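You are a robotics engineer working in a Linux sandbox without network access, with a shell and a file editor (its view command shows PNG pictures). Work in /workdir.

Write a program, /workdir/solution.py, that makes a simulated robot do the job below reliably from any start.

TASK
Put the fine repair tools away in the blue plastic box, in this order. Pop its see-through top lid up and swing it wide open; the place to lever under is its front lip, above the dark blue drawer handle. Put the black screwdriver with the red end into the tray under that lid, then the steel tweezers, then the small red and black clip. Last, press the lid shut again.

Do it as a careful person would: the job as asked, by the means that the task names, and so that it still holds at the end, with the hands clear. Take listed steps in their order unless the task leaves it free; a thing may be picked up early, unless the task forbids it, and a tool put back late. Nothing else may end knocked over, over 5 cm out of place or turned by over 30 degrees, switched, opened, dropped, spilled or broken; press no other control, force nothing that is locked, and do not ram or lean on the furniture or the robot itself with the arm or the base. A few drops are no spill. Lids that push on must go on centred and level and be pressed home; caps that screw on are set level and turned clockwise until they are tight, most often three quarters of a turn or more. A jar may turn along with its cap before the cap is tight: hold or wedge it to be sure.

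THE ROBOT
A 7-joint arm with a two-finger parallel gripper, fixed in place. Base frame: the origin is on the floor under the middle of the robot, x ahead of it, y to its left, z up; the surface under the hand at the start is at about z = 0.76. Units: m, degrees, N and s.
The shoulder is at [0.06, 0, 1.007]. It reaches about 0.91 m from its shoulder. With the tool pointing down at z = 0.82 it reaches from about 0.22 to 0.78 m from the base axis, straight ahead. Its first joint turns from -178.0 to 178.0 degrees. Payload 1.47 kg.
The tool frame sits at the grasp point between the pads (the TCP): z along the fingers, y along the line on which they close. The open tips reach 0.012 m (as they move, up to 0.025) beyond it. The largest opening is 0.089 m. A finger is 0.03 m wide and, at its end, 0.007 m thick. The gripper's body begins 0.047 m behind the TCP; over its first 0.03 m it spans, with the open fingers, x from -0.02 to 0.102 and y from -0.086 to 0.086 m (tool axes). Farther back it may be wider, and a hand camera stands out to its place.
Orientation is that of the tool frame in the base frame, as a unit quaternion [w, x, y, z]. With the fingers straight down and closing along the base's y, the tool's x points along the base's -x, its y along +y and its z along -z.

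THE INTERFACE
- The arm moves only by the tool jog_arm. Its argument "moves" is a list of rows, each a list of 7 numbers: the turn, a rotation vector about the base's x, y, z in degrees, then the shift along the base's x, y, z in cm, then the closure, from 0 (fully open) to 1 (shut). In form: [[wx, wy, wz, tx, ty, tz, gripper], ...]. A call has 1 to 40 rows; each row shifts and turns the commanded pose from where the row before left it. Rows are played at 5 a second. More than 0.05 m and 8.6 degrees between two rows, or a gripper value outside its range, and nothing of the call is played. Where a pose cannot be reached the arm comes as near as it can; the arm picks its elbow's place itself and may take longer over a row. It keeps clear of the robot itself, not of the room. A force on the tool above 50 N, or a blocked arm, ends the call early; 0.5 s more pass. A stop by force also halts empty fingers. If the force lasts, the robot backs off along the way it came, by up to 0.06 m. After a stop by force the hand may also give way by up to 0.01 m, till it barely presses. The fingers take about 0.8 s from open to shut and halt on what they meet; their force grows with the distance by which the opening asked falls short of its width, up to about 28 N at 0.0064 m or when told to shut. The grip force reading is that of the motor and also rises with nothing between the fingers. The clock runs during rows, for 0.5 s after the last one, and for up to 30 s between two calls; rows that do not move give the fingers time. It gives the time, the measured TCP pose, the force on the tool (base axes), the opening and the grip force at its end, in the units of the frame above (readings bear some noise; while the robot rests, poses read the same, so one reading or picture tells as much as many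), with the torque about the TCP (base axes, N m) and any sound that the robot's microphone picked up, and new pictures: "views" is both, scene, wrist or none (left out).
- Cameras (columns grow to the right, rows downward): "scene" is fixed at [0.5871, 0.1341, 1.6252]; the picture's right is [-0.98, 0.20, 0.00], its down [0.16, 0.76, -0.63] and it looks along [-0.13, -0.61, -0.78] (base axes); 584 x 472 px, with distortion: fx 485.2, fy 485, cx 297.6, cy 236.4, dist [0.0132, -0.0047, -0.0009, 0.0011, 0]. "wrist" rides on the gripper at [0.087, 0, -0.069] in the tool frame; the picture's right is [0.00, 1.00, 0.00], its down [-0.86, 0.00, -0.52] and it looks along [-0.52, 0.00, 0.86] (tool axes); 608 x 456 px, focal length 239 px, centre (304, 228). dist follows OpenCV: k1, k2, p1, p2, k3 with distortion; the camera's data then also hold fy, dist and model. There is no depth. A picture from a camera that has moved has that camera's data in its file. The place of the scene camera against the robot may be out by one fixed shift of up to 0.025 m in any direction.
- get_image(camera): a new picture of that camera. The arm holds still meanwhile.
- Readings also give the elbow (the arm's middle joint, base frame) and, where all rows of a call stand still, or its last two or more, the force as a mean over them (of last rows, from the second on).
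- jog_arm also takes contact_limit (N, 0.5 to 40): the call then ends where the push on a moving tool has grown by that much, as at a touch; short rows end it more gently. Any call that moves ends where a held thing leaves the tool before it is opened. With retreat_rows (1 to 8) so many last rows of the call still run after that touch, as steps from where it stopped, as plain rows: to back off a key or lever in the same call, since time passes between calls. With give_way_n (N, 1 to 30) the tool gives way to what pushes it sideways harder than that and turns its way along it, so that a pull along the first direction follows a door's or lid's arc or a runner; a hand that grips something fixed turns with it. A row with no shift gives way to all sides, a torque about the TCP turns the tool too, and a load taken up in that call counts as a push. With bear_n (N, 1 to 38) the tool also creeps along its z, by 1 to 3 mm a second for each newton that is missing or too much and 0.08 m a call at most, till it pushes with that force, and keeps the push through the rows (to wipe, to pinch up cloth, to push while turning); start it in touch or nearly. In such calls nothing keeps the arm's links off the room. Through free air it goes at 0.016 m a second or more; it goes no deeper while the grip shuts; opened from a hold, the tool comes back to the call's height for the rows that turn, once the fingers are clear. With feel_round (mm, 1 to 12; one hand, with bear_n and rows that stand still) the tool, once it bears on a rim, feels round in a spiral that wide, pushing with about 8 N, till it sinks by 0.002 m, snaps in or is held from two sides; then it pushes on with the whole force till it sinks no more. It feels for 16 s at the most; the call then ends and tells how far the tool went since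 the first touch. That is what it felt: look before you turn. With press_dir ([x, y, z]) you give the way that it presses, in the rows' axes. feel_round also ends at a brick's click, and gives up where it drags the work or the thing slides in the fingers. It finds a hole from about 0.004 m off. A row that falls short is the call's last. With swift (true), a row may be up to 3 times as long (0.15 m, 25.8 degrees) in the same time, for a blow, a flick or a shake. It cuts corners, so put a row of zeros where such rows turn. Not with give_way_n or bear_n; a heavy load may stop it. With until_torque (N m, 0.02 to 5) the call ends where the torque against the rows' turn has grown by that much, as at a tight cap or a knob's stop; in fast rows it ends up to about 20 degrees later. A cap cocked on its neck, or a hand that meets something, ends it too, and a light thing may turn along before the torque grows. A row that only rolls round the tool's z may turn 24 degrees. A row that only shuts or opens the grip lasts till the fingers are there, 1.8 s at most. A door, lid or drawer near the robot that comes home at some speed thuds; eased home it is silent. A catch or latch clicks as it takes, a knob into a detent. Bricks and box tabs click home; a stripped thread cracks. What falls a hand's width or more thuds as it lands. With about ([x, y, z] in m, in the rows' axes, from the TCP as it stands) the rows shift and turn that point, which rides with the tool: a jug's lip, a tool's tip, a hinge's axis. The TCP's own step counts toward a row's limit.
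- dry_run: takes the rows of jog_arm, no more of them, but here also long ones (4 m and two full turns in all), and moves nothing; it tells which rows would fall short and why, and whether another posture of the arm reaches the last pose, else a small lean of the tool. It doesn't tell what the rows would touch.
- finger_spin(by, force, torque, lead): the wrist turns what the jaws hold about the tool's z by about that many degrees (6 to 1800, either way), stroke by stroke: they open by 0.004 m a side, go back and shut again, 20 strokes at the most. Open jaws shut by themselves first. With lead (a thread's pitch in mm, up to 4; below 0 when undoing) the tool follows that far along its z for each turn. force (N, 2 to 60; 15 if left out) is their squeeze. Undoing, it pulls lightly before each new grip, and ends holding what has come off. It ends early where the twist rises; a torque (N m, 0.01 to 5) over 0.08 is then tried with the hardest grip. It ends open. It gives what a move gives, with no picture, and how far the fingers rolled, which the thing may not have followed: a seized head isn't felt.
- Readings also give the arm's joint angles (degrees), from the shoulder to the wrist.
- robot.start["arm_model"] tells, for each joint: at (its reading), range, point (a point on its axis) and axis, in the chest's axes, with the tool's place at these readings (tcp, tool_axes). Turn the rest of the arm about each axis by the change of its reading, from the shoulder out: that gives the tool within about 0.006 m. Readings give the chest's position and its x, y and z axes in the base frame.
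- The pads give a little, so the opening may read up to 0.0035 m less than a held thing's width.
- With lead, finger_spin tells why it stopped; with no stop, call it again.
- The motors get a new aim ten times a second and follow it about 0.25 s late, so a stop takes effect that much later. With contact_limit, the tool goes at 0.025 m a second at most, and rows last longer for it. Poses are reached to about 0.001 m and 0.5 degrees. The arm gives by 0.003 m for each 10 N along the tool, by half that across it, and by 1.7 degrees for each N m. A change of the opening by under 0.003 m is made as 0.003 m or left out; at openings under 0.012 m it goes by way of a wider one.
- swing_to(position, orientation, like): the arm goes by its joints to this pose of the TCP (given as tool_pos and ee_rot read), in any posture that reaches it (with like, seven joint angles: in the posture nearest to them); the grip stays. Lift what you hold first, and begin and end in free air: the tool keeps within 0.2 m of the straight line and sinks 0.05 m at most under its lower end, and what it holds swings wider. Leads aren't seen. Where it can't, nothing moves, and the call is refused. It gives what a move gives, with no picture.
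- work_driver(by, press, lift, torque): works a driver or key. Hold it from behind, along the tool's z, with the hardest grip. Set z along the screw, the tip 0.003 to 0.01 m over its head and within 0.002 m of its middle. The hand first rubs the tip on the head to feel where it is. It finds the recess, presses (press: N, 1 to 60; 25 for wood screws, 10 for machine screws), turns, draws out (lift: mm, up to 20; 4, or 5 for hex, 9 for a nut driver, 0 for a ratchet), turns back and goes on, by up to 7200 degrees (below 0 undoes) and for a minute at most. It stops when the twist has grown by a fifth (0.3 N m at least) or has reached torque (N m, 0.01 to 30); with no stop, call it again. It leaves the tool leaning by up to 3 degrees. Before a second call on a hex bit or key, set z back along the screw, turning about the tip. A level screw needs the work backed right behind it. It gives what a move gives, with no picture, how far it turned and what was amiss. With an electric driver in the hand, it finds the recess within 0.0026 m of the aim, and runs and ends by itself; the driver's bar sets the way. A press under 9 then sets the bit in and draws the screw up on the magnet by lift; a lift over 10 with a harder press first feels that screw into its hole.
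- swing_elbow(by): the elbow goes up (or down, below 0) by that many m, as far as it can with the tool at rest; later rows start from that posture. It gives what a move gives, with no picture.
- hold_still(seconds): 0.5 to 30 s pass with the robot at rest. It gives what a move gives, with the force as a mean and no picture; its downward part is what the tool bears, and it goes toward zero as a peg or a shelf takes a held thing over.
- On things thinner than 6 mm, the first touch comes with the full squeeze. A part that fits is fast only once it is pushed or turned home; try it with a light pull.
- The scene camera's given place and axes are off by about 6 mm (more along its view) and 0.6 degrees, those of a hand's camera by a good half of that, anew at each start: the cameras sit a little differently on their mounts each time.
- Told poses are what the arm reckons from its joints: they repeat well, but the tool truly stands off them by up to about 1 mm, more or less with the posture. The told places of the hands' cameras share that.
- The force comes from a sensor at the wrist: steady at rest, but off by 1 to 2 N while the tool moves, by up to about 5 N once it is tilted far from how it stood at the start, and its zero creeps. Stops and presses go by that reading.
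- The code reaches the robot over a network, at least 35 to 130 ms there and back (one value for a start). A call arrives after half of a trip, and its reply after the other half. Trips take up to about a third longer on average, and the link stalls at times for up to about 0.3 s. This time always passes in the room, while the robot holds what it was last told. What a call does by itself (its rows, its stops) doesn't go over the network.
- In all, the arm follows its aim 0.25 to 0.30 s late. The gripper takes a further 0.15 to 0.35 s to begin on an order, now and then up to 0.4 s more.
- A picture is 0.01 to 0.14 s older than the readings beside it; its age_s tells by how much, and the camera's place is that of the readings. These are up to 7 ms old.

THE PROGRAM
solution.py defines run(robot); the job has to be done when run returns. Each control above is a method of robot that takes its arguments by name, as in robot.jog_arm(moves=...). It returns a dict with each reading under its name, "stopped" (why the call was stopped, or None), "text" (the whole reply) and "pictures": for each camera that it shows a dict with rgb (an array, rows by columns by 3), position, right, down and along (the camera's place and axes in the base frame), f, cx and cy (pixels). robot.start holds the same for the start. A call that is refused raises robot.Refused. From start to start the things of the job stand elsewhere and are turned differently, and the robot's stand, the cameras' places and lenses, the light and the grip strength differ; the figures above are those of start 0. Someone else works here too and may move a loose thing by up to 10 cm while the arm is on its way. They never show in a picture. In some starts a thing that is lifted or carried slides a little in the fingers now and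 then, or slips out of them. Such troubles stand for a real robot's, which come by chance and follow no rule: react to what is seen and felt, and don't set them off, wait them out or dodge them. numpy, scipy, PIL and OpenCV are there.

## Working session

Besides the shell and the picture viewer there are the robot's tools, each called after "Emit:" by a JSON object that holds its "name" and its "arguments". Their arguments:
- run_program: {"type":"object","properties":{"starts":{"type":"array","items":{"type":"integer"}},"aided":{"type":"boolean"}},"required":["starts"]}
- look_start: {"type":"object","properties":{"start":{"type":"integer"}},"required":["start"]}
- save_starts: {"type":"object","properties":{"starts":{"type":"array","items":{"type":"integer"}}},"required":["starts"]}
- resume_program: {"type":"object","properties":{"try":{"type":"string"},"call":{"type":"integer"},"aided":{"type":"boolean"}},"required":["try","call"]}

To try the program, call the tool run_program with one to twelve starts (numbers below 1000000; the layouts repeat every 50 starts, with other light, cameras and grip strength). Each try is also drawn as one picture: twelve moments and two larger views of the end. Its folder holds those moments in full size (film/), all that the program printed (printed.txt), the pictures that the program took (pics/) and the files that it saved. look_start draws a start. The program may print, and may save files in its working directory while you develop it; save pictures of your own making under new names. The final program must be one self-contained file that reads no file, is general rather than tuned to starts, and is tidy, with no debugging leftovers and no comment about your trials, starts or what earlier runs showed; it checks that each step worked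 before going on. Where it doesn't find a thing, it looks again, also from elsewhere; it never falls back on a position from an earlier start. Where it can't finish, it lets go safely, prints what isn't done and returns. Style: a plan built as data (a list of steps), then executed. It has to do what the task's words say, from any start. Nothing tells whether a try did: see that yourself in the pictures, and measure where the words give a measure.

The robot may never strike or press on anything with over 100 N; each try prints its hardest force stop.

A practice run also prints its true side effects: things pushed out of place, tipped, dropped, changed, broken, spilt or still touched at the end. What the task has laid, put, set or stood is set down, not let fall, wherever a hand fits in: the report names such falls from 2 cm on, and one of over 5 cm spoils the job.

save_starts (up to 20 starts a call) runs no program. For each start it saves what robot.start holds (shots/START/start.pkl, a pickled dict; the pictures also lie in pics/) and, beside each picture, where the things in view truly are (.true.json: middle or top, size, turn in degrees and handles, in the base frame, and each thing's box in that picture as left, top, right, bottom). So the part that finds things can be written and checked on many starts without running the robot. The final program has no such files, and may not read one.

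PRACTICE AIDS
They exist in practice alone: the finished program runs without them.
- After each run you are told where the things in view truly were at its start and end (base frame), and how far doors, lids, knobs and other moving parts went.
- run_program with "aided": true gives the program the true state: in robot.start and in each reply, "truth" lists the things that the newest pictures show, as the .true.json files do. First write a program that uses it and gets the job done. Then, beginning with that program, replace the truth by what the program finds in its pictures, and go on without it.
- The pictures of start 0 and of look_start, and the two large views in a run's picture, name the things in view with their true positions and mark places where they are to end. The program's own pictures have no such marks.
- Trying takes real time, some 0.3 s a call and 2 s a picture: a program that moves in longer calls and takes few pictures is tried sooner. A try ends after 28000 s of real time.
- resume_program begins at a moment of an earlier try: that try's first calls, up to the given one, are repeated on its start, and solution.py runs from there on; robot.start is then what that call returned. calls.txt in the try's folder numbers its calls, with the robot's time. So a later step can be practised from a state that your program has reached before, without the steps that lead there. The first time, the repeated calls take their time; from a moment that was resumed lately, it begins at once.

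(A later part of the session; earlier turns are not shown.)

```bash
cd /workdir && cat src/1_head.py src/2_vision.py
```

```text
"""Put the screwdriver, the tweezers and the clip into the top tray of the blue box.

Lengths are in metres and angles in degrees; places are in the robot's base frame unless
they are said to be in the frame of the tool, the box, the lid or a thing.
"""
from contextlib import suppress
from copy import copy
from dataclasses import dataclass, replace
from itertools import product

import cv2
import numpy as np
from scipy.spatial.transform import Rotation

TABLE = 0.76
SEARCHED = (0.15, 0.88), (-0.82, 0.15)
UP = np.array([0.0, 0.0, 1.0])

# The arm: shoulder to wrist, the wrist's sideways offset, and wrist to TCP.
SHOULDER = np.array([0.06, 0.0, 1.007])
ARM_SPAN, WRIST_OFFSET, HAND_LENGTH = 0.649, 0.076, 0.247

# The gripper, and the points of it that do the work (tool frame).
FULL_OPEN, FINGER_HALF_WIDTH, FINGER_THICKNESS = 0.0888, 0.015, 0.007
TIPS = np.array([0.0, 0.0, 0.0247])
TIPS_BACK_CORNER = np.array([-FINGER_HALF_WIDTH, 0.0, 0.0244])
OPEN_FINGER_TIP = np.array([0.0, FULL_OPEN / 2, 0.012])

# The box. Its frame stands on the table under its middle, with x from the lip to the hinge.
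BOX_HALF_DEPTH, BOX_HALF_WIDTH, RIM_HEIGHT, TRAY_FLOOR = 0.087, 0.077, 0.088, 0.069
TRAY_HALF_SIZES = (0.075, 0.062)
HINGE = np.array([BOX_HALF_DEPTH, 0.0, RIM_HEIGHT])
HANDLE = np.array([-0.091, 0.0, 0.039])

# The lid. Its frame is that of the box, moved to the hinge and turned with the lid.
LIP_FRONT, LIP_BOTTOM, LIP_TOP, LIP_HALF_WIDTH = -0.178, -0.008, 0.007, 0.016
ROOF_INSIDE, ROOF_OUTSIDE = 0.026, 0.031
LID_LIFTED, LID_WIDE_OPEN = 70.0, 91.0


class Trouble(Exception):
    """Something that a step needs did not work out."""


class Slipped(Trouble):
    """The held thing has left the fingers."""


# ------------------------------------------------------------------ geometry

def turn(axis, angle):
    return Rotation.from_euler(axis, angle, degrees=True).as_matrix()


def wrap(angle):
    return (angle + 180.0) % 360.0 - 180.0


def hand_axes(yaw, pitch=0.0, side=0.0, roll=0.0):
    """Tool axes: fingers down with the camera behind them as seen along yaw, then rolled
    about the fingers, pitched to point along yaw, and leant sideways."""
    down = np.diag([-1.0, 1.0, -1.0])
    return turn("z", yaw) @ turn("x", side) @ turn("y", -pitch) @ turn("z", roll) @ down


@dataclass(frozen=True)
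class Pose:
    """A place and a turn of the tool."""
    p: np.ndarray
    axes: np.ndarray

    @staticmethod
    def putting(tool_point, place, axes):
        return Pose(np.asarray(place, float) - axes @ tool_point, axes)

    def at(self, tool_points):
        return self.p + np.asarray(tool_points) @ self.axes.T

    def shifted(self, shift):
        return Pose(self.p + shift, self.axes)

    def at_height(self, z):
        return self.shifted(UP * (z - self.at(TIPS)[2]))


@dataclass(frozen=True)
class Place:
    """Where something stands or lies: its origin, its heading and how well it was seen."""
    p: np.ndarray
    yaw: float
    score: float = 0.0

    def at(self, points):
        return self.p + np.asarray(points) @ turn("z", self.yaw).T

    def local(self, points):
        return (np.asarray(points) - self.p) @ turn("z", self.yaw)


def on_lid(box, angle, points):
    """Points of the lid's frame in the base frame, with the lid open by that angle."""
    return box.at(HINGE + np.asarray(points) @ turn("y", angle).T)


def bearing(p):
    return np.degrees(np.arctan2(p[1] - SHOULDER[1], p[0] - SHOULDER[0]))


def spare_reach(pose):
    """How much farther the arm could still stretch at this pose."""
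    arm = pose.at([0, 0, -HAND_LENGTH]) - SHOULDER
    along = arm @ pose.axes[:, 2]
    across = np.sqrt(max(arm @ arm - along ** 2, 0.0))
    return ARM_SPAN - np.hypot(along, across - WRIST_OFFSET)


def wrist_roll(pose):
    """The last joint's angle at this pose, with the elbow up."""
    wrist = pose.at([0, 0, -HAND_LENGTH])
    stretch = ARM_SPAN - spare_reach(pose)
    elbow = (SHOULDER + wrist) / 2 + UP * np.sqrt(max(ARM_SPAN ** 2 - stretch ** 2, 0.0)) / 2
    forearm = (wrist - elbow) @ pose.axes
    return np.degrees(np.arctan2(-forearm[1], forearm[0]))


def reachable(pose):
    return 0.006 < spare_reach(pose) < 0.505 and abs(wrist_roll(pose)) < 165


def drawn_in(pose):
    """The pose, brought nearer to the shoulder if it lies out of reach."""
    inward = -turn("z", bearing(pose.p))[:, 0]
    for _ in range(60):
        if spare_reach(pose) > 0.008:
            break
        pose = pose.shifted(0.005 * inward)
    return pose


def lean_and_twist(axes):
    """Splits tool axes into a lean from the vertical (rotation vector) and a heading."""
    lean = Rotation.align_vectors([axes[:, 2]], [-UP])[0]
    upright = lean.inv().as_matrix() @ axes
    return lean.as_rotvec(), np.degrees(np.arctan2(-upright[1, 0], -upright[0, 0]))


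def lean_between(pose, other):
    return np.degrees(Rotation.from_matrix(pose.axes @ other.axes.T).magnitude())


def between(start, end, step, turn_step=7.0):
    """Poses from start to end in small steps, turning the way that the last joint allows."""
    (lean0, twist0), (lean1, twist1) = lean_and_twist(start.axes), lean_and_twist(end.axes)

    def line(twist, count):
        return [Pose(start.p + s * (end.p - start.p),
                     Rotation.from_rotvec(lean0 + s * (lean1 - lean0)).as_matrix()
                     @ hand_axes(twist0 + s * twist))
                for s in np.linspace(0, 1, count + 1)]

    twist = wrap(twist1 - twist0)
    if np.abs(np.diff([wrist_roll(pose) for pose in line(twist, 8)])).max() > 180:
        twist -= np.copysign(360.0, twist)
    turning = abs(twist) + np.degrees(np.linalg.norm(lean1 - lean0))
    count = max(1.0, np.linalg.norm(end.p - start.p) / step, turning / turn_step)
    return line(twist, int(np.ceil(count)))[1:]


def block(xs, ys, zs, spacing=0.012):
    """A grid of points that fills a block."""
    axes = [np.linspace(a, b, int(np.ceil((b - a) / spacing)) + 1) for a, b in (xs, ys, zs)]
    return np.stack(np.meshgrid(*axes), -1).reshape(-1, 3)


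def finger_points(width):
    """The ends of both fingers (tool frame)."""
    half = width / 2 + FINGER_THICKNESS
    return block((-FINGER_HALF_WIDTH, FINGER_HALF_WIDTH), (-half, half), (0.0, TIPS[2]))


def body_points(width):
    """The rest of the hand (tool frame): knuckles, housing, camera and wrist."""
    half = width / 2
    return np.vstack([block((-0.018, 0.018), (-half - 0.025, half + 0.025), (-0.025, -0.008)),
                      block((-0.020, 0.020), (-half - 0.042, half + 0.042), (-0.077, -0.035)),
                      block((0.060, 0.102), (-0.025, 0.025), (-0.100, -0.050), 0.02),
                      block((-0.040, 0.040), (-0.055, 0.055), (-0.160, -0.077), 0.02),
                      block((-0.075, -0.040), (-0.025, 0.025), (-0.150, -0.085), 0.02),
                      block((-0.045, 0.045), (-0.045, 0.045), (-0.290, -0.160), 0.03)])


def box_clearance(box, lid_angle, points):
    """The least distance from these points to the box and its lid."""
    def distance(local, low, high):
        return np.linalg.norm(np.maximum(np.maximum(low - local, local - high), 0), axis=1).min()

    local = box.local(points)
    body = distance(local, np.array([HANDLE[0], -BOX_HALF_WIDTH, -1.0]),
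                    np.array([BOX_HALF_DEPTH, BOX_HALF_WIDTH, RIM_HEIGHT]))
    lid = distance((local - HINGE) @ turn("y", lid_angle),
                   np.array([LIP_FRONT, -BOX_HALF_WIDTH, -0.003]),
                   np.array([0.0, BOX_HALF_WIDTH, ROOF_OUTSIDE]))
    return min(body, lid)


# ------------------------------------------------------------------ pictures

# What one finger hides from the wrist camera, shut, a third open and open (in focal lengths).
FINGER_OUTLINES = np.array([
    [[.09, .09], [.00, .09], [.00, .30], [.00, .77], [.85, .77], [.26, .43], [.16, .21]],
    [[.22, .08], [.11, .08], [.09, .30], [.15, .77], [.92, .77], [.44, .40], [.32, .25]],
    [[.52, .17], [.40, .17], [.34, .37], [.48, .77], [1.25, .77], [.92, .55], [.70, .50]]])
HOUSING_EDGE = 0.76

# The silhouette of an open finger's end (tool frame).
FINGER_END = np.array([[0.015, 0.0518, 0.0], [0.015, 0.0518, 0.0100], [0.015, 0.0462, 0.0100],
                       [0.014, 0.0444, 0.0092], [-0.014, 0.0444, 0.0092], [-0.014, 0.0444, -0.010]])


class View:
    """A picture of the wrist camera, with the channels BRIGHT, WARM, GREEN and RED.
    They are NaN wherever the view is blocked."""

    def __init__(self, picture, mount_error=np.zeros(3), width=None):
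        self.axes = np.array([picture["right"], picture["down"], picture["along"]], float)
        self.position = picture["position"] + mount_error @ self.axes
        self.f = picture["f"]
        self.centre = np.array([picture["cx"], picture["cy"]])
        rgb = picture["rgb"].astype(np.float32)
        red, green, blue = np.log(rgb + 0.12 * np.percentile(rgb, 80) + 1).transpose(2, 0, 1)
        bright = (red + green + blue) / 3
        self.image = np.dstack([bright - np.percentile(bright, 80), red - blue, green - (red + blue) / 2,
                                red - np.maximum(green, blue)]).astype(np.float32)
        if width is not None:
            outline = np.apply_along_axis(lambda row: np.interp(width, (0, 0.03, FULL_OPEN), row), 0, FINGER_OUTLINES)
            for side in (-1, 1):
                self.blot(self.centre + self.f * (outline * [side, 1] - mount_error[:2] / 0.1))
            self.image[int(self.centre[1] + self.f * HOUSING_EDGE):] = np.nan

    def blot(self, outline):
        cv2.fillPoly(self.image, [np.clip(outline, -5000, 5000).astype(np.int32)], (np.nan,) * 4)

    def without(self, points):
        """The same view with the convex body of these points blotted out."""
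        other = copy(self)
        other.image = self.image.copy()
        other.blot(cv2.convexHull(self.project(points).astype(np.float32))[:, 0])
        return other

    def project(self, points):
        local = (np.asarray(points) - self.position) @ self.axes.T
        return self.centre + self.f * local[..., :2] / np.maximum(local[..., 2:], 1e-3)

    def sample(self, points):
        """The channels at a 2-d array of points, channel first."""
        pixels = self.project(points).astype(np.float32)
        seen = cv2.remap(self.image, pixels, None, cv2.INTER_LINEAR, borderValue=(np.nan,) * 4)
        return np.ascontiguousarray(seen.transpose(2, 0, 1))


BRIGHT, WARM, GREEN, RED = range(4)


def ramp(value, low, high):
    """0 at low, 1 at high, and 0 for what is hidden."""
    return np.fmin(np.fmax((value - low) / (high - low), 0), 1)


def contrast(a, b):
    return np.abs(a[BRIGHT] - b[BRIGHT]) + np.abs(a[WARM] - b[WARM]) + np.abs(a[GREEN] - b[GREEN])


def peak(score, start, spans, rounds=4):
    """The parameters within spans of start at which score, a function of many rows, is highest."""
    grid = np.array(list(product(np.linspace(-1, 1, 13), repeat=len(spans)))) * spans
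    for _ in range(rounds):
        scores = np.nan_to_num(score(start + grid), nan=-np.inf)
        start, grid = start + grid[scores.argmax()], grid / 3
    return start, float(scores.max())


def astride(outline, eye, gap, spacing):
    """Points on either side of a line, as an eye sees it: those to its right, those to its left."""
    lengths = np.r_[0, np.cumsum(np.linalg.norm(np.diff(outline, axis=0), axis=1))]
    marks = np.arange(spacing / 2, lengths[-1], spacing)
    points = np.stack([np.interp(marks, lengths, column) for column in outline.T], -1)
    across = np.cross(points - eye, np.gradient(points, axis=0))
    across *= gap / np.linalg.norm(across, axis=1, keepdims=True)
    return points + across, points - across


def find_mount_error(pictures, pose):
    """How far the wrist camera sits from its told place (in its own axes), judged by the open
    fingers. They stay dark in all pictures, while the ground behind them changes."""
    view = View({**pictures[-1], "rgb": np.max([picture["rgb"] for picture in pictures], 0)})
    ends = FINGER_END * [1, -1, 1], FINGER_END[::-1]
    finger, ground = np.hstack([astride(pose.at(end), view.position, 0.0008, 0.002) for end in ends])

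    def sharpness(errors):
        shifts = (errors @ view.axes)[:, None]
        return (view.sample(ground - shifts) - view.sample(finger - shifts))[BRIGHT].mean(1)
    return peak(sharpness, np.zeros(3), [0.01] * 3)


# ------------------------------------------------------------------ seeing the box

def placed(rows, points):
    """Points of the box's frame in the base frame, for each row (x, y, yaw)."""
    turns = turn("z", rows[:, 2:])
    return points @ turns.transpose(0, 2, 1) + np.c_[rows[:, :2], np.full(len(rows), TABLE)][:, None]


def spot_box(view):
    """Roughly where the box stands: a dark blue handle under the middle of a blue tray's side."""
    def blue(rows, points):
        return -view.sample(placed(rows, points - HANDLE * [1, 1, 0]))[WARM]

    rows = block(*SEARCHED, (0, 0), 0.005)
    handle = blue(rows, HANDLE + block((-0.001, 0.005), (-0.015, 0.015), (0, 0), 0.008)).mean(1)
    flanks = blue(rows, HANDLE + block((0, 0), (-0.04, 0.04), (0, 0), 0.1)).max(1)
    dark_blue = ramp(handle - flanks, 0.1, 0.6)
    likeliest = np.argsort(-dark_blue)[:400]
    yaws = np.arange(-90, 61, 3)
    rows = np.array([[*rows[k, :2], yaw] for k in likeliest for yaw in yaws])
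    inside, outside = (blue(rows, np.array(list(product(np.linspace(-0.065, 0.065, 7), (-y, y), [0.08]))))
                       for y in (0.062, 0.1))
    tray = ramp(inside, 0.0, 0.2) * ramp(inside - outside, 0.0, 0.3)
    scores = np.repeat(dark_blue[likeliest], len(yaws)) * tray.mean(1)
    x, y, yaw = rows[scores.argmax()]
    return Place(Place(np.array([x, y, TABLE]), yaw).at(-HANDLE * [1, 1, 0]), yaw, scores.max())


def fit_box(view, guess):
    """The place near the guess at which the outlines of the blue rim and handle fit the picture."""
    angles = np.radians(np.arange(7.5, 360, 15))
    circle = np.c_[np.cos(angles), np.sin(angles)]
    rounded = np.sign(circle) * [BOX_HALF_DEPTH - 0.017, BOX_HALF_WIDTH - 0.017] + 0.016 * circle
    rim = np.vstack([np.insert(rounded, 2, z, 1) for z in (TRAY_FLOOR - 0.001, RIM_HEIGHT)])
    handle = HANDLE + np.vstack([np.insert(circle * [0.025, 0.012], 0, x, 1) for x in (0, 0.007)])
    for gap, spans in ((0.004, (0.02, 0.02, 12)), (0.0015, (0.004, 0.004, 3))):
        pairs = []
        for body in (rim, handle):
            hull = cv2.convexHull(view.project(guess.at(body)).astype(np.float32), returnPoints=False)[:, 0]
            pairs.append(astride(body[np.r_[hull, hull[0]]], guess.local(view.position), gap, 0.005))
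        inside, outside = np.hstack(pairs)

        def blue_within(rows):
            step = view.sample(placed(rows, outside)) - view.sample(placed(rows, inside))
            return np.nan_to_num(np.tanh(step[WARM] / 0.4)).mean(1)
        (x, y, yaw), score = peak(blue_within, np.r_[guess.p[:2], guess.yaw], spans, 2)
        guess = Place(np.array([x, y, TABLE]), yaw, score)
    return guess


def tray_depth_of_blue(view, box):
    """How much bluer the tray's floor is than the rim. The lid greys it."""
    floor, rim = (block((-0.055, 0.03), (-0.055, 0.055), (TRAY_FLOOR, TRAY_FLOOR)),
                  block((-BOX_HALF_DEPTH, -BOX_HALF_DEPTH), (-0.055, 0.055), (0.074, 0.084), 0.005))
    warm_floor, warm_rim = (np.nanmedian(view.sample(box.at(points)[None])[WARM]) for points in (floor, rim))
    return warm_rim - warm_floor


def raised_lid(view, box):
    """The angle at which the lid's blue lip shows best, and how well."""
    angles = np.arange(45.0, 110.0)

    def blue(ys):
        points = block((LIP_FRONT + 0.001, LIP_FRONT + 0.001), ys, (LIP_BOTTOM + 0.003, LIP_TOP - 0.003), 0.003)
        return -view.sample(np.array([on_lid(box, angle, points) for angle in angles]))[WARM].mean(1)
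    scores = np.nan_to_num(blue((-0.012, 0.012)) - np.maximum(blue((0.021, 0.03)), blue((-0.03, -0.021))))
    return angles[scores.argmax()], scores.max()


# ------------------------------------------------------------------ seeing the things

def level(value, half):
    """Grows from 0 towards 1 with the value and is a half at half; hidden counts for a third."""
    value = np.maximum(value, 0)
    return np.nan_to_num(value / (value + half), nan=0.33, copy=False)


def ridge(at, x, half_width, least):
    """How clearly a strip stands out from the ground on both of its sides."""
    middle, left, right = at(x, 0), at(x, half_width), at(x, -half_width)
    return level(np.minimum(contrast(middle, left), contrast(middle, right)), least + contrast(left, right))


def red_patch(at, x, half_length, half_width):
    """How clearly a patch of just this size is red."""
    inside = [at(x + i * (half_length - 0.002), j * (half_width - 0.002))[RED] for i in (-1, 1) for j in (-1, 1)]
    around = [at(x + i * (half_length + 0.0035), j * (half_width + 0.0035))[RED]
              for i, j in ((1, 0), (-1, 0), (-0.7, 1), (0, 1), (0.7, 1), (-0.7, -1), (0, -1), (0.7, -1))]
    redness = (np.mean(inside, 0) + np.min(inside, 0)) / 2
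    return ramp(redness, 0.15, 0.4) * level(redness - np.fmax.reduce(around), 0.4)


def black(colour):
    return ramp(colour[BRIGHT], -0.5, -1.2) * ramp(colour[RED], 0.5, 0.25)


# Each of these tells, from 0 to 1, how much the colours at(x, y) of a thing's frame look like it.

def like_screwdriver(at):
    grip = np.mean([black(at(x, 0)) for x in np.linspace(-0.038, 0.016, 7)], 0) ** 2
    edges = np.mean([level(at(x, side * 0.0075)[BRIGHT] - at(x, side * 0.003)[BRIGHT], 0.15)
                     for x in np.linspace(-0.036, 0.012, 5) for side in (-1, 1)], 0)
    shaft = np.mean([ridge(at, x, 0.004, 0.15) for x in np.linspace(0.030, 0.053, 5)], 0)
    return np.sqrt(red_patch(at, -0.050, 0.0058, 0.004) * grip * (0.4 + 0.6 * edges) * shaft)


def like_tweezers(at):
    stations = np.linspace(-0.051, 0.048, 12)
    halves = np.interp(stations, (-0.055, -0.005, 0.015, 0.056), (0.0036, 0.005, 0.0044, 0.0004))
    middles = [at(x, 0) for x in stations]
    parts = [level(contrast(at(-0.053, 0), at(-0.057, 0)), 0.08)]
    for side in (-1, 1):
        edges = []
        for x, half, middle in zip(stations, halves, middles):
            inner, outer = at(x, side * max(half - 0.0017, 0)), at(x, side * (half + 0.0017))
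            clutter = contrast(inner, middle) + contrast(outer, at(x + 0.005, side * (half + 0.0035)))
            edges.append(level(contrast(inner, outer), 0.06 + clutter))
        parts += [np.mean(edges[k:k + 3], 0) for k in (0, 3, 6, 9)]
    steel = np.mean([ramp(middle[BRIGHT], -1.7, -1.2) * ramp(middle[RED], 0.55, 0.35) for middle in middles[:8]], 0)
    beyond = np.maximum(*[(ridge(at, end * 0.062, 0.006, 0.15) + ridge(at, end * 0.070, 0.006, 0.15)) / 2 for end in (-1, 1)])
    return np.prod(parts, 0) ** (1 / len(parts)) * np.sqrt(steel) * (1 - 0.5 * beyond)


def like_clip(at):
    end = [at(x, y) for x, y in ((-0.006, -0.0035), (-0.006, 0.0035), (-0.011, -0.003), (-0.011, 0.003))]
    edges = np.mean([level(at(x, y)[BRIGHT] - np.mean(end, 0)[BRIGHT], 0.3)
                     for x, y in ((-0.009, 0.009), (-0.009, -0.009), (-0.017, 0.002), (-0.017, -0.002))], 0)
    return red_patch(at, 0.0052, 0.0082, 0.006) * np.mean([black(colour) for colour in end], 0) * (0.6 + 0.4 * edges)


def blend(views, points):
    """The channels at these points, mostly from the views that were nearest to them."""
    if len(views) == 1:
        return views[0].sample(points)
    total = weights = 0
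    for view in views:
        seen = view.sample(points)
        to_edge = cv2.distanceTransform(np.isfinite(seen[0]).astype(np.uint8), cv2.DIST_L2, 3)
        weight = np.minimum(to_edge, 15) / ((points - view.position) ** 2).sum(-1).astype(np.float32) ** 4
        total, weights = total + weight * np.nan_to_num(seen), weights + weight
    return total / np.where(weights > 0, weights, np.nan)


def best_matches(views, thing, centre, half_sizes, yaws, cell, count=1):
    """The likeliest places of a thing on the level of centre, within half_sizes of it."""
    rim = int((thing.length / 2 + 0.022) / cell)
    columns, rows = (2 * int(half / cell) + 1 for half in half_sizes)
    xs, ys = (cell * (np.arange(n + 2 * rim) - n // 2 - rim) for n in (columns, rows))
    flat = blend(views, centre + np.dstack([*np.meshgrid(xs, ys), np.full((len(ys), len(xs)), thing.seen_at)]))
    best, headings = np.zeros((2, rows, columns))
    for yaw in yaws:
        steps = turn("z", yaw)[:2, :2] / cell

        def at(x, y):
            i, j = np.rint(steps @ (x, y)).astype(int) + rim
            return flat[:, j:j + rows, i:i + columns]
        scores = thing.likeness(at)
        headings[scores > best] = yaw
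        best = np.fmax(best, scores)
    places, apart = [], int(0.03 / cell)
    for _ in range(count):
        j, i = np.unravel_index(best.argmax(), best.shape)
        places.append(Place(centre + [xs[i + rim], ys[j + rim], 0], wrap(headings[j, i]), best[j, i]))
        best[max(j - apart, 0):j + apart, max(i - apart, 0):i + apart] = 0
    return places


def sight_near(views, thing, guess, within=0.008):
    """The thing's exact place near a guess."""
    yaws = guess.yaw + thing.turn_step * np.linspace(-1.5, 1.5, 13)
    return best_matches(views, thing, guess.p, (within, within), yaws, 0.0005)[0]


def sightings(views, thing, centre, half_sizes, count=3):
    """Likely places of a thing, the best first."""
    coarse = best_matches(views, thing, centre, half_sizes, np.arange(0, 360, thing.turn_step), 0.0018, count)
    return sorted((sight_near(views, thing, place) for place in coarse), key=lambda place: -place.score)


@dataclass(frozen=True)
class Thing:
    """A tool to put away. Its frame lies under its middle, with x along it."""
    name: str
    length: float
    height: float
    seen_at: float     # the height of what shows of it from above
    likeness: object
    sure: float        # the likeness from which a close look counts
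    turn_step: float   # how finely its heading has to be searched
    holds: tuple       # where along it the fingers may take it, the best first
    spot: tuple        # where in the tray it is to lie

    def axis(self, place):
        return place.at(block((-self.length / 2, self.length / 2), (0, 0), (0, 0), 0.008))


SCREWDRIVER = Thing("screwdriver", 0.112, 0.009, 0.007, like_screwdriver, 0.45, 4, (-0.012, -0.003, -0.022), (0, -0.036))
TWEEZERS = Thing("tweezers", 0.110, 0.004, 0.003, like_tweezers, 0.57, 4, (-0.008, 0.006, -0.022), (0, 0.036))
CLIP = Thing("clip", 0.027, 0.010, 0.008, like_clip, 0.25, 15, (0.0, 0.006, -0.006), (-0.02, 0))
```

```bash
cd /workdir && cat src/3_arm.py src/4_job.py
```

```text
# ------------------------------------------------------------------ the arm

class Arm:
    """Moves the tool from pose to pose and keeps the robot's latest reply."""

    def __init__(self, robot):
        self.robot = robot
        self.reply = robot.start
        self.opening = FULL_OPEN
        self.holding = False
        self.clicked = False

    @property
    def pose(self):
        w, x, y, z = self.reply["ee_rot"]
        return Pose(np.array(self.reply["tool_pos"]), Rotation.from_quat([x, y, z, w]).as_matrix())

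    @property
    def width(self):
        return self.reply["grip_width"]

    @property
    def closure(self):
        return float(np.clip(1 - self.opening / FULL_OPEN, 0, 1))

    def rows(self, poses, step, turn_step=7.0):
        rows, here = [], self.pose
        for goal in poses:
            for pose in between(here, goal, step, turn_step):
                spin = Rotation.from_matrix(pose.axes @ here.axes.T).as_rotvec(degrees=True)
                rows.append([*spin.tolist(), *((pose.p - here.p) * 100).tolist(), self.closure])
                here = pose
        return rows

    def play(self, rows, **options):
        """Plays the rows and tells whether something stopped them."""
        for first in range(0, len(rows), 40):
            self.reply = self.robot.jog_arm(moves=rows[first:first + 40], **options)
            self.clicked |= "click" in str(self.reply.get("heard", ""))
            if self.holding and self.width < 0.003:
                self.holding = False
                raise Slipped("it slipped out of the fingers")
            if self.reply["stopped"]:
                return True
        return False

    def move(self, *poses, step=0.04):
        """Goes through these poses, in free air."""
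        if self.play(self.rows(poses, step)):
            raise Trouble(f"the arm was stopped ({self.reply['stopped']})")
        if np.linalg.norm(self.pose.p - poses[-1].p) > 0.01:
            raise Trouble("the arm fell short of its goal")

    def feel(self, *poses, limit, step=0.002):
        """Goes slowly through these poses and tells whether it met that force on the way."""
        return self.play(self.rows(poses, step), contact_limit=limit)

    def touch(self, goal, beyond, limit):
        """Feels its way to the goal and on by the shift beyond, until it meets something. A stop short
        of the goal may be noise, so it tries again. Tells by how much it stayed short."""
        way = beyond / np.linalg.norm(beyond)
        for _ in range(3):
            stopped = self.feel(goal.shifted(beyond), limit=limit, step=0.001)
            short = (goal.p - self.pose.p) @ way
            if not stopped or short < 0.001:
                break
        return short

    def set_opening(self, opening):
        if opening != self.opening:
            self.opening = opening
            self.play([[0.0] * 6 + [self.closure]] * 3)

    def can_do(self, *poses):
        rows = self.rows(poses, 0.08, 20.0)
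        return len(rows) > 40 or "would fall short" not in self.robot.dry_run(moves=rows)["text"]

    def swing(self, pose):
        """Goes to the pose by the joints, ending with the elbow up."""
        x, y, z, w = Rotation.from_matrix(pose.axes).as_quat().tolist()
        like = [float(bearing(pose.p)), 10.0, 0.0, 90.0, 0.0, 80.0, float(wrist_roll(pose))]
        self.reply = self.robot.swing_to(position=pose.p.tolist(), orientation=[w, x, y, z], like=like)

    def raise_elbow(self):
        """Brings the elbow back up if it has drifted aside."""
        if abs(self.reply["joint angles"][2]) > 20:
            self.reply = self.robot.swing_elbow(by=0.2)

    def picture(self):
        self.play([[0.0] * 6 + [self.closure]], views="wrist")
        return self.reply["pictures"]["wrist"]


# ------------------------------------------------------------------ the job

SURVEY_STATIONS = np.array([[0.28, -0.10, 1.0], [0.28, -0.36, 1.0], [0.28, -0.62, 1.0],
                            [0.43, -0.55, 1.0], [0.48, -0.33, 1.0], [0.56, -0.13, 1.0]])
SURVEY_SHIFTS = np.array([[0, 0, 0], [0.05, 0.10, -0.04], [-0.01, -0.08, -0.06]])
DETOURS = ((-0.08, 0.19), (-0.22, 0.10), (-0.23, 0.0), (-0.22, -0.15))
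CARRY_HEIGHT, CLUTTER_HEIGHT = 0.035, 0.125
GRIP_OPENING = 0.029
NOTHING = np.zeros((0, 3))


def standing_on(height, xy, axes, opening):
    """The pose with the fingertips at xy and their lowest corner at this height."""
    pose = Pose.putting(TIPS, [*xy[:2], height], axes)
    return pose.shifted(UP * (height - pose.at(finger_points(opening))[:, 2].min()))


def gap_between(points, others):
    """The least distance between two sets of points, as seen from above."""
    return np.linalg.norm(points[:, None, :2] - others[None, :, :2], axis=2).min(initial=1.0)


class Job:
    """What the robot knows about the room, and the steps of the job with their checks."""

    def __init__(self, robot):
        self.arm = Arm(robot)
        self.mount_error = None
        self.surveys = 0
        self.table_views = None
        self.box = None
        self.box_view = None
        self.lid = 0.0
        self.latched = False
        self.in_tray = {}
        self.load = NOTHING
        self.taken_from = None
        self.failed_grips = []

    # ---- getting about

    def clearance(self, pose, opening, with_fingers=True):
        if self.box is None:
            return np.inf
        parts = [body_points(opening)] + ([finger_points(opening), self.load] if with_fingers else [])
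        return box_clearance(self.box, self.lid, pose.at(np.vstack(parts)))

    def ways_to(self, goal):
        """Ways to the goal, the best first. A held thing stays low until it is beside the box."""
        here = self.arm.pose

        def at_least(pose, height):
            return drawn_in(pose.at_height(max(TABLE + height, pose.at(TIPS)[2])))

        def beside_box(xy, height, axes):
            return drawn_in(Pose.putting(TIPS, self.box.at([*xy, height]), axes))

        if self.arm.holding and here.at(TIPS)[2] < TABLE + TRAY_FLOOR:
            for xy in sorted(DETOURS, key=lambda xy: np.linalg.norm(self.box.at([*xy, 0]) - here.p)):
                yield [beside_box(xy, CARRY_HEIGHT, goal.axes), beside_box(xy, CLUTTER_HEIGHT, goal.axes), goal]
        turning = between(here, goal, 1.0, 30)
        for height in (CLUTTER_HEIGHT, 0.2, 0.3):
            yield [at_least(here, height), at_least(goal, height), goal]
            for xy in DETOURS:
                yield [at_least(here, height), beside_box(xy, height, turning[len(turning) // 2].axes),
                       at_least(goal, height), goal]

    def travel(self, goal):
        """Goes to the goal by the first way that keeps clear of the box and its lid."""
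        here, opening = self.arm.pose, self.arm.opening
        needed = min(0.02, self.clearance(here, opening) - 0.002, self.clearance(goal, opening) - 0.002)
        for way in self.ways_to(goal):
            poses = [pose for a, b in zip([here, *way], way) for pose in between(a, b, 0.02, 12)]
            if all(spare_reach(pose) > -0.002 and self.clearance(pose, opening) >= needed for pose in poses):
                return self.arm.move(*way, step=0.015 if self.arm.holding else 0.04)
        raise Trouble("there is no clear way")

    def let_go(self):
        """Sets down what the hand holds, where it came from if possible, and rises."""
        arm = self.arm
        with suppress(Trouble):
            if arm.holding:
                self.travel(self.taken_from.shifted(UP * 0.03))
        with suppress(Trouble):
            if arm.holding:
                arm.feel(arm.pose.at_height(TABLE - 0.005), limit=3)
                self.release()
        self.load = NOTHING
        with suppress(Trouble):
            pose = arm.pose
            if self.clearance(pose, arm.opening) < 0.02 or pose.at(TIPS)[2] < TABLE + 0.05:
                arm.move(drawn_in(pose.shifted(pose.axes[:, 2] * -0.06)), step=0.015)

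    # ---- looking

    def look(self):
        return View(self.arm.picture(), self.mount_error, self.arm.width)

    def around_box(self, view):
        """The view without what the box hides of the table."""
        return view.without(self.box.at(block((HANDLE[0], BOX_HALF_DEPTH), (-BOX_HALF_WIDTH, BOX_HALF_WIDTH), (0, RIM_HEIGHT), 1)))

    def survey(self):
        """Takes pictures of the whole table, each time from other places."""
        arm, pictures = self.arm, []
        stations = SURVEY_STATIONS + SURVEY_SHIFTS[self.surveys % len(SURVEY_SHIFTS)]
        poses = [drawn_in(Pose(p, hand_axes(max(0, bearing(p) + 35)))) for p in stations]
        if not self.surveys:
            arm.swing(poses[0].shifted(UP * 0.1))
        self.surveys += 1
        for pose in poses:
            if self.clearance(pose, FULL_OPEN) > 0.03:
                self.travel(pose)
                arm.raise_elbow()
                arm.set_opening(FULL_OPEN)
                pictures.append(arm.picture())
        if self.mount_error is None:
            self.mount_error = find_mount_error(pictures, arm.pose)[0]
        self.table_views = [View(picture, self.mount_error, FULL_OPEN) for picture in pictures]

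    def look_at_box(self):
        """Brings the box's place and the lid's angle up to date."""
        for stand, heading in (([-0.10, 0.09, 0.26], -28), ([-0.13, 0.05, 0.25], -12)):
            self.travel(drawn_in(Pose(self.box.at(stand), hand_axes(self.box.yaw + heading, 25))))
            self.arm.raise_elbow()
            self.arm.set_opening(FULL_OPEN)
            self.box_view = self.look()
            box = fit_box(self.box_view, self.box)
            if box.score < 0.25:
                box = fit_box(self.box_view, spot_box(self.box_view))
            if box.score > 0.25:
                angle, score = raised_lid(self.box_view, box)
                self.box, self.lid = box, angle if score > 0.15 and box.score > 0.5 else 0.0
                return
        raise Trouble("the box is not to be seen")

    def find_box(self):
        self.survey()
        guesses = [fit_box(view, spot_box(view)) for view in self.table_views]
        best = max(guesses, key=lambda guess: guess.score)
        if best.score < 0.2:
            raise Trouble("the box is not to be seen")
        self.box = best

    def box_is_found(self):
        if self.box is not None:
            self.look_at_box()
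        return self.box is not None

    # ---- the lid

    def pop_lid(self):
        """Puts the lower of the open fingers under the lip and lifts it along its arc."""
        def finger(angle, x, z):
            axes = hand_axes(self.box.yaw, min(80, 90 - angle / 2), roll=90)
            return Pose.putting(OPEN_FINGER_TIP, on_lid(self.box, angle, [x, 0, z]), axes)

        arm, forward = self.arm, turn("z", self.box.yaw)[:, 0]
        self.travel(finger(0, -0.225, 0.10))
        arm.move(finger(0, -0.21, -0.015))
        arm.move(finger(0, -0.183, -0.015), step=0.01)
        rim = -0.173 - arm.touch(finger(0, -0.173, -0.015), 0.004 * forward, limit=1.2)
        if not arm.feel(finger(0, rim, -0.009), finger(10, rim, -0.009), limit=8, step=0.003):
            arm.feel(*[finger(angle, -0.165, -0.009) for angle in np.arange(10, LID_LIFTED + 1, 10)], limit=5, step=0.005)
        free = arm.pose.shifted(arm.pose.axes @ [0, 0.01, -0.03])
        arm.move(free, free.shifted(-0.07 * forward), step=0.02)
        self.lid = LID_LIFTED

    def lid_is_up(self):
        self.look_at_box()
        return self.lid > 55

    def swing_lid(self):
        """Pushes the raised lid back from its inside with the shut fingers."""
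        def tips(angle, x, z):
            return Pose.putting(TIPS, on_lid(self.box, angle, [x, 0, z]), hand_axes(self.box.yaw, 85, roll=90))

        start = min(self.lid, 80)
        self.travel(tips(start, -0.14, -0.14))
        self.arm.set_opening(0.0)
        self.arm.move(tips(start, -0.13, -0.10), tips(start, -0.10, -0.04), step=0.02)
        self.arm.feel(tips(start, -0.10, ROOF_INSIDE), tips(82, -0.11, ROOF_INSIDE),
                      tips(LID_WIDE_OPEN, -0.115, ROOF_INSIDE), limit=2.5, step=0.004)
        self.lid = LID_WIDE_OPEN
        self.arm.move(tips(90, -0.11, -0.10), step=0.02)

    def lid_is_wide_open(self):
        self.look_at_box()
        return self.lid > 85

    def shut_lid(self):
        """Draws the lid down with a corner of the shut fingers and presses it into its catch."""
        def corner(angle, pitch, z=ROOF_OUTSIDE):
            y = np.interp(angle, (20, 70), (0, 0.03))
            axes = hand_axes(self.box.yaw - 25, np.interp(angle, (20, 70), (25, pitch)), roll=180)
            return Pose.putting(TIPS_BACK_CORNER, on_lid(self.box, angle, [-0.153, y, z]), axes)

        arm, start = self.arm, max(self.lid, 45) + 13
        pitch = next((p for p in range(30, 66, 5) if spare_reach(corner(start, p).shifted(UP * 0.055)) > 0.006), 65)
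        arm.set_opening(0.0)
        self.travel(corner(start, pitch).shifted(UP * 0.055))
        if arm.feel(corner(start, pitch), limit=3, step=0.005):
            arm.move(arm.pose.shifted(UP * 0.04))
            raise Trouble("the fingers did not get behind the lid")
        arm.clicked = False
        arm.feel(*[corner(angle, pitch) for angle in np.linspace(start - 8, 6, 12)], limit=5, step=0.005)
        arm.feel(corner(0, pitch, ROOF_OUTSIDE - 0.012), limit=7, step=0.001)
        roof = self.box.local(arm.pose.at(TIPS_BACK_CORNER))[2] - HINGE[2]
        self.latched = arm.clicked or roof < ROOF_OUTSIDE + 0.0005
        arm.move(arm.pose.shifted(UP * 0.06))
        self.lid = 0.0

    def lid_is_shut(self):
        self.look_at_box()
        return self.latched and self.lid == 0 and self.box.score < 0.5

    # ---- the things

    def grip_for(self, thing, place):
        """The most upright pose that takes the thing where it lies, or None."""
        def cost(option):
            hold, flip, skew, pitch, side = option
            return (3 * abs(side) + (0.6 * pitch if pitch > 0 else -1.5 * pitch) + 4 * thing.holds.index(hold)
                    + 1.5 * abs(skew) + 900 * max(0, -hold if flip else hold)
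                    + (place.yaw + flip - bearing(place.p)) % 360 / 60)

        options = product(thing.holds, (0, 180), (0, -8, 8), range(-20, 31, 5), range(-24, 25, 3))
        for hold, flip, skew, pitch, side in sorted(options, key=cost):
            middle = place.at([hold, 0, thing.height / 2])
            pose = standing_on(place.p[2], middle, hand_axes(place.yaw + flip + skew, pitch, side), GRIP_OPENING)
            pose = pose.shifted((middle - pose.p) @ pose.axes[:, 1] * pose.axes[:, 1] * [1, 1, 0])
            above = pose.shifted(UP * 0.055)
            if (reachable(pose) and reachable(above)
                    and all(np.linalg.norm(pose.p - failed) > 0.005 for failed in self.failed_grips)
                    and min(self.clearance(p, GRIP_OPENING, False) for p in (pose, above)) > 0.008):
                return pose
        return None

    def look_closer(self, thing, guess):
        """Looks at a likely place from above. Returns where the thing lies around there, or None."""
        grip = self.grip_for(thing, guess)
        if grip is None:
            return None
        self.travel(drawn_in(grip.shifted(UP * 0.13)))
        self.arm.set_opening(FULL_OPEN)
        view = self.around_box(self.look())
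        place = sight_near([view], thing, guess)
        if place.score < thing.sure:
            place = sightings([view], thing, guess.p, (0.13, 0.13))[0]
        return place if place.score > thing.sure else None

    def locate(self, thing):
        """Finds the thing: in the tray, in the pictures of the table at hand, or else in new ones."""
        if thing in self.in_tray:
            return self.in_tray.pop(thing)
        for _ in range(2):
            if self.table_views is None:
                self.survey()
            views = [self.around_box(view) for view in self.table_views]
            centre, half_sizes = np.r_[np.mean(SEARCHED, 1), TABLE], np.ptp(SEARCHED, 1) / 2
            for guess in sightings(views, thing, centre, half_sizes, 6)[:3]:
                place = self.look_closer(thing, guess)
                if place:
                    return place
            self.table_views = None
        raise Trouble(f"the {thing.name} could not be found")

    def pick(self, thing, place):
        """Takes the thing, looking on the way down whether it still lies there."""
        arm = self.arm
        arm.set_opening(GRIP_OPENING)
        for height in (0.045, 0.008):
            grip = self.grip_for(thing, place)
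            if grip is None:
                raise Trouble(f"the {thing.name} cannot be reached")
            if height > 0.04 or lean_between(grip, arm.pose) > 12:
                self.travel(grip.shifted(UP * 0.045))
            arm.move(grip.shifted(UP * height), step=0.015)
            view = self.look()
            place = sight_near([view], thing, place)
            if place.score < 0.75 * thing.sure:
                raise Trouble(f"the {thing.name} is no longer there")
        if arm.touch(grip, UP * -0.006, limit=2) > 0.007:
            self.failed_grips.append(grip.p)
            raise Trouble("something lies under the fingers")
        if abs(grip.axes[2, 1]) > 0.02:
            arm.set_opening(0.016)
            arm.feel(arm.pose.shifted(UP * -0.006), limit=2, step=0.001)
        arm.set_opening(0.0)
        self.taken_from = arm.pose
        if not 0.005 < arm.width < 0.016:
            self.release()
            raise Trouble(f"the fingers missed the {thing.name}")
        arm.holding = True
        ground = arm.pose.at(finger_points(arm.width))[:, 2].min()
        place = sight_near([view], thing, replace(place, p=np.r_[place.p[:2], ground]))
        self.load = (thing.axis(place) - arm.pose.p) @ arm.pose.axes * [1, 0, 1]
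        arm.move(arm.pose.shifted(UP * 0.03), step=0.01)

    def lay_pose(self, thing):
        """The pose that lays the held thing flat on a free part of the tray's floor."""
        def cost(option):
            back, y, heading, side = option
            return 900 * abs(back) + 500 * abs(y - thing.spot[1]) + 0.8 * abs(heading) + abs(side)

        along = self.load[-1] - self.load[0]
        pitch = max(0.0, np.degrees(np.arctan(along[2] / along[0])) * -1)
        others = np.vstack([NOTHING, *[other.axis(place) for other, place in self.in_tray.items()]])
        options = product((0, -0.005, -0.01), np.linspace(-0.036, 0.036, 7), (0, 12, -12), range(-21, 22, 3))
        for room, (back, y, heading, side) in product((0.012, 0.006, 0.0), sorted(options, key=cost)):
            floor = self.box.at([thing.spot[0] + back, y, TRAY_FLOOR])
            pose = Pose.putting(self.load.mean(0), floor, hand_axes(self.box.yaw + heading, pitch, side))
            pose = standing_on(floor[2], pose.at(TIPS), pose.axes, 0.01)
            if (reachable(pose) and reachable(pose.shifted(UP * 0.045))
                    and gap_between(pose.at(np.vstack([self.load, finger_points(0.024)])), others) > room
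                    and self.clearance(pose, 0.026, False) > 0.006):
                return pose
        raise Trouble("the tray cannot be reached")

    def check_load(self, thing):
        """Looks how far the held thing has slid along the fingers."""
        ends = self.arm.pose.at(self.load[[0, -1]])
        along = (ends[1] - ends[0]) / thing.length
        expected = Place(ends.mean(0), np.degrees(np.arctan2(along[1], along[0])))
        seen = sight_near([self.look()], thing, expected, within=0.025)
        if seen.score > 0.6 * thing.sure:
            self.load = self.load + ((seen.p - expected.p) @ along * along) @ self.arm.pose.axes

    def release(self):
        arm = self.arm
        arm.move(arm.pose.shifted(UP * (0.001 + 0.007 * abs(arm.pose.axes[2, 1]))))
        arm.holding, self.load = False, NOTHING
        arm.set_opening(0.026)
        arm.move(arm.pose.shifted(UP * 0.04), step=0.01)

    def stow(self, thing):
        arm = self.arm
        self.pick(thing, self.locate(thing))
        self.travel(self.lay_pose(thing).shifted(UP * 0.042))
        self.check_load(thing)
        goal = self.lay_pose(thing)
        arm.move(goal.shifted(UP * 0.042), goal.shifted(UP * 0.025), step=0.01)
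        if not arm.feel(goal.shifted(UP * 0.006), limit=3, step=0.004):
            arm.touch(goal.shifted(UP * 0.002), UP * -0.007, limit=1.5)
        self.release()

    def is_stowed(self, thing):
        """Looks whether the thing lies in the tray, well within its walls."""
        self.look_at_box()
        place = sightings([self.box_view], thing, self.box.at([0, 0, TRAY_FLOOR]), (0.08, 0.08))[0]
        if place.score < 0.85 * thing.sure:
            return False
        self.in_tray[thing] = place
        return bool((np.abs(self.box.local(thing.axis(place))[:, :2]) < TRAY_HALF_SIZES).all())


# ------------------------------------------------------------------ the plan

@dataclass(frozen=True)
class Step:
    words: str
    action: object
    check: object
    arguments: tuple = ()
    tries: int = 3


PLAN = [
    Step("find the box", Job.find_box, Job.box_is_found),
    Step("pop the lid up", Job.pop_lid, Job.lid_is_up),
    Step("swing the lid wide open", Job.swing_lid, Job.lid_is_wide_open),
    *[Step(f"put the {thing.name} into the tray", Job.stow, Job.is_stowed, (thing,), tries=6)
      for thing in (SCREWDRIVER, TWEEZERS, CLIP)],
    Step("press the lid shut", Job.shut_lid, Job.lid_is_shut),
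]


def carry_out(job, step):
    """Tries a step until its check passes. After any mishap the table is looked over afresh."""
    for _ in range(step.tries):
        for part in (step.action, step.check):
            try:
                done = part(job, *step.arguments)
            except (Trouble, job.arm.robot.Refused) as trouble:
                print(f"While trying to {step.words}: {trouble}.")
                job.let_go()
                done = False
        if done:
            return True
        job.table_views = None
    return False


def run(robot):
    job = Job(robot)
    for number, step in enumerate(PLAN):
        if not carry_out(job, step):
            print("Not done:", "; ".join(left.words for left in PLAN[number:]) + ".")
            return
    print("All three tools are in the tray and the lid is shut.")
```

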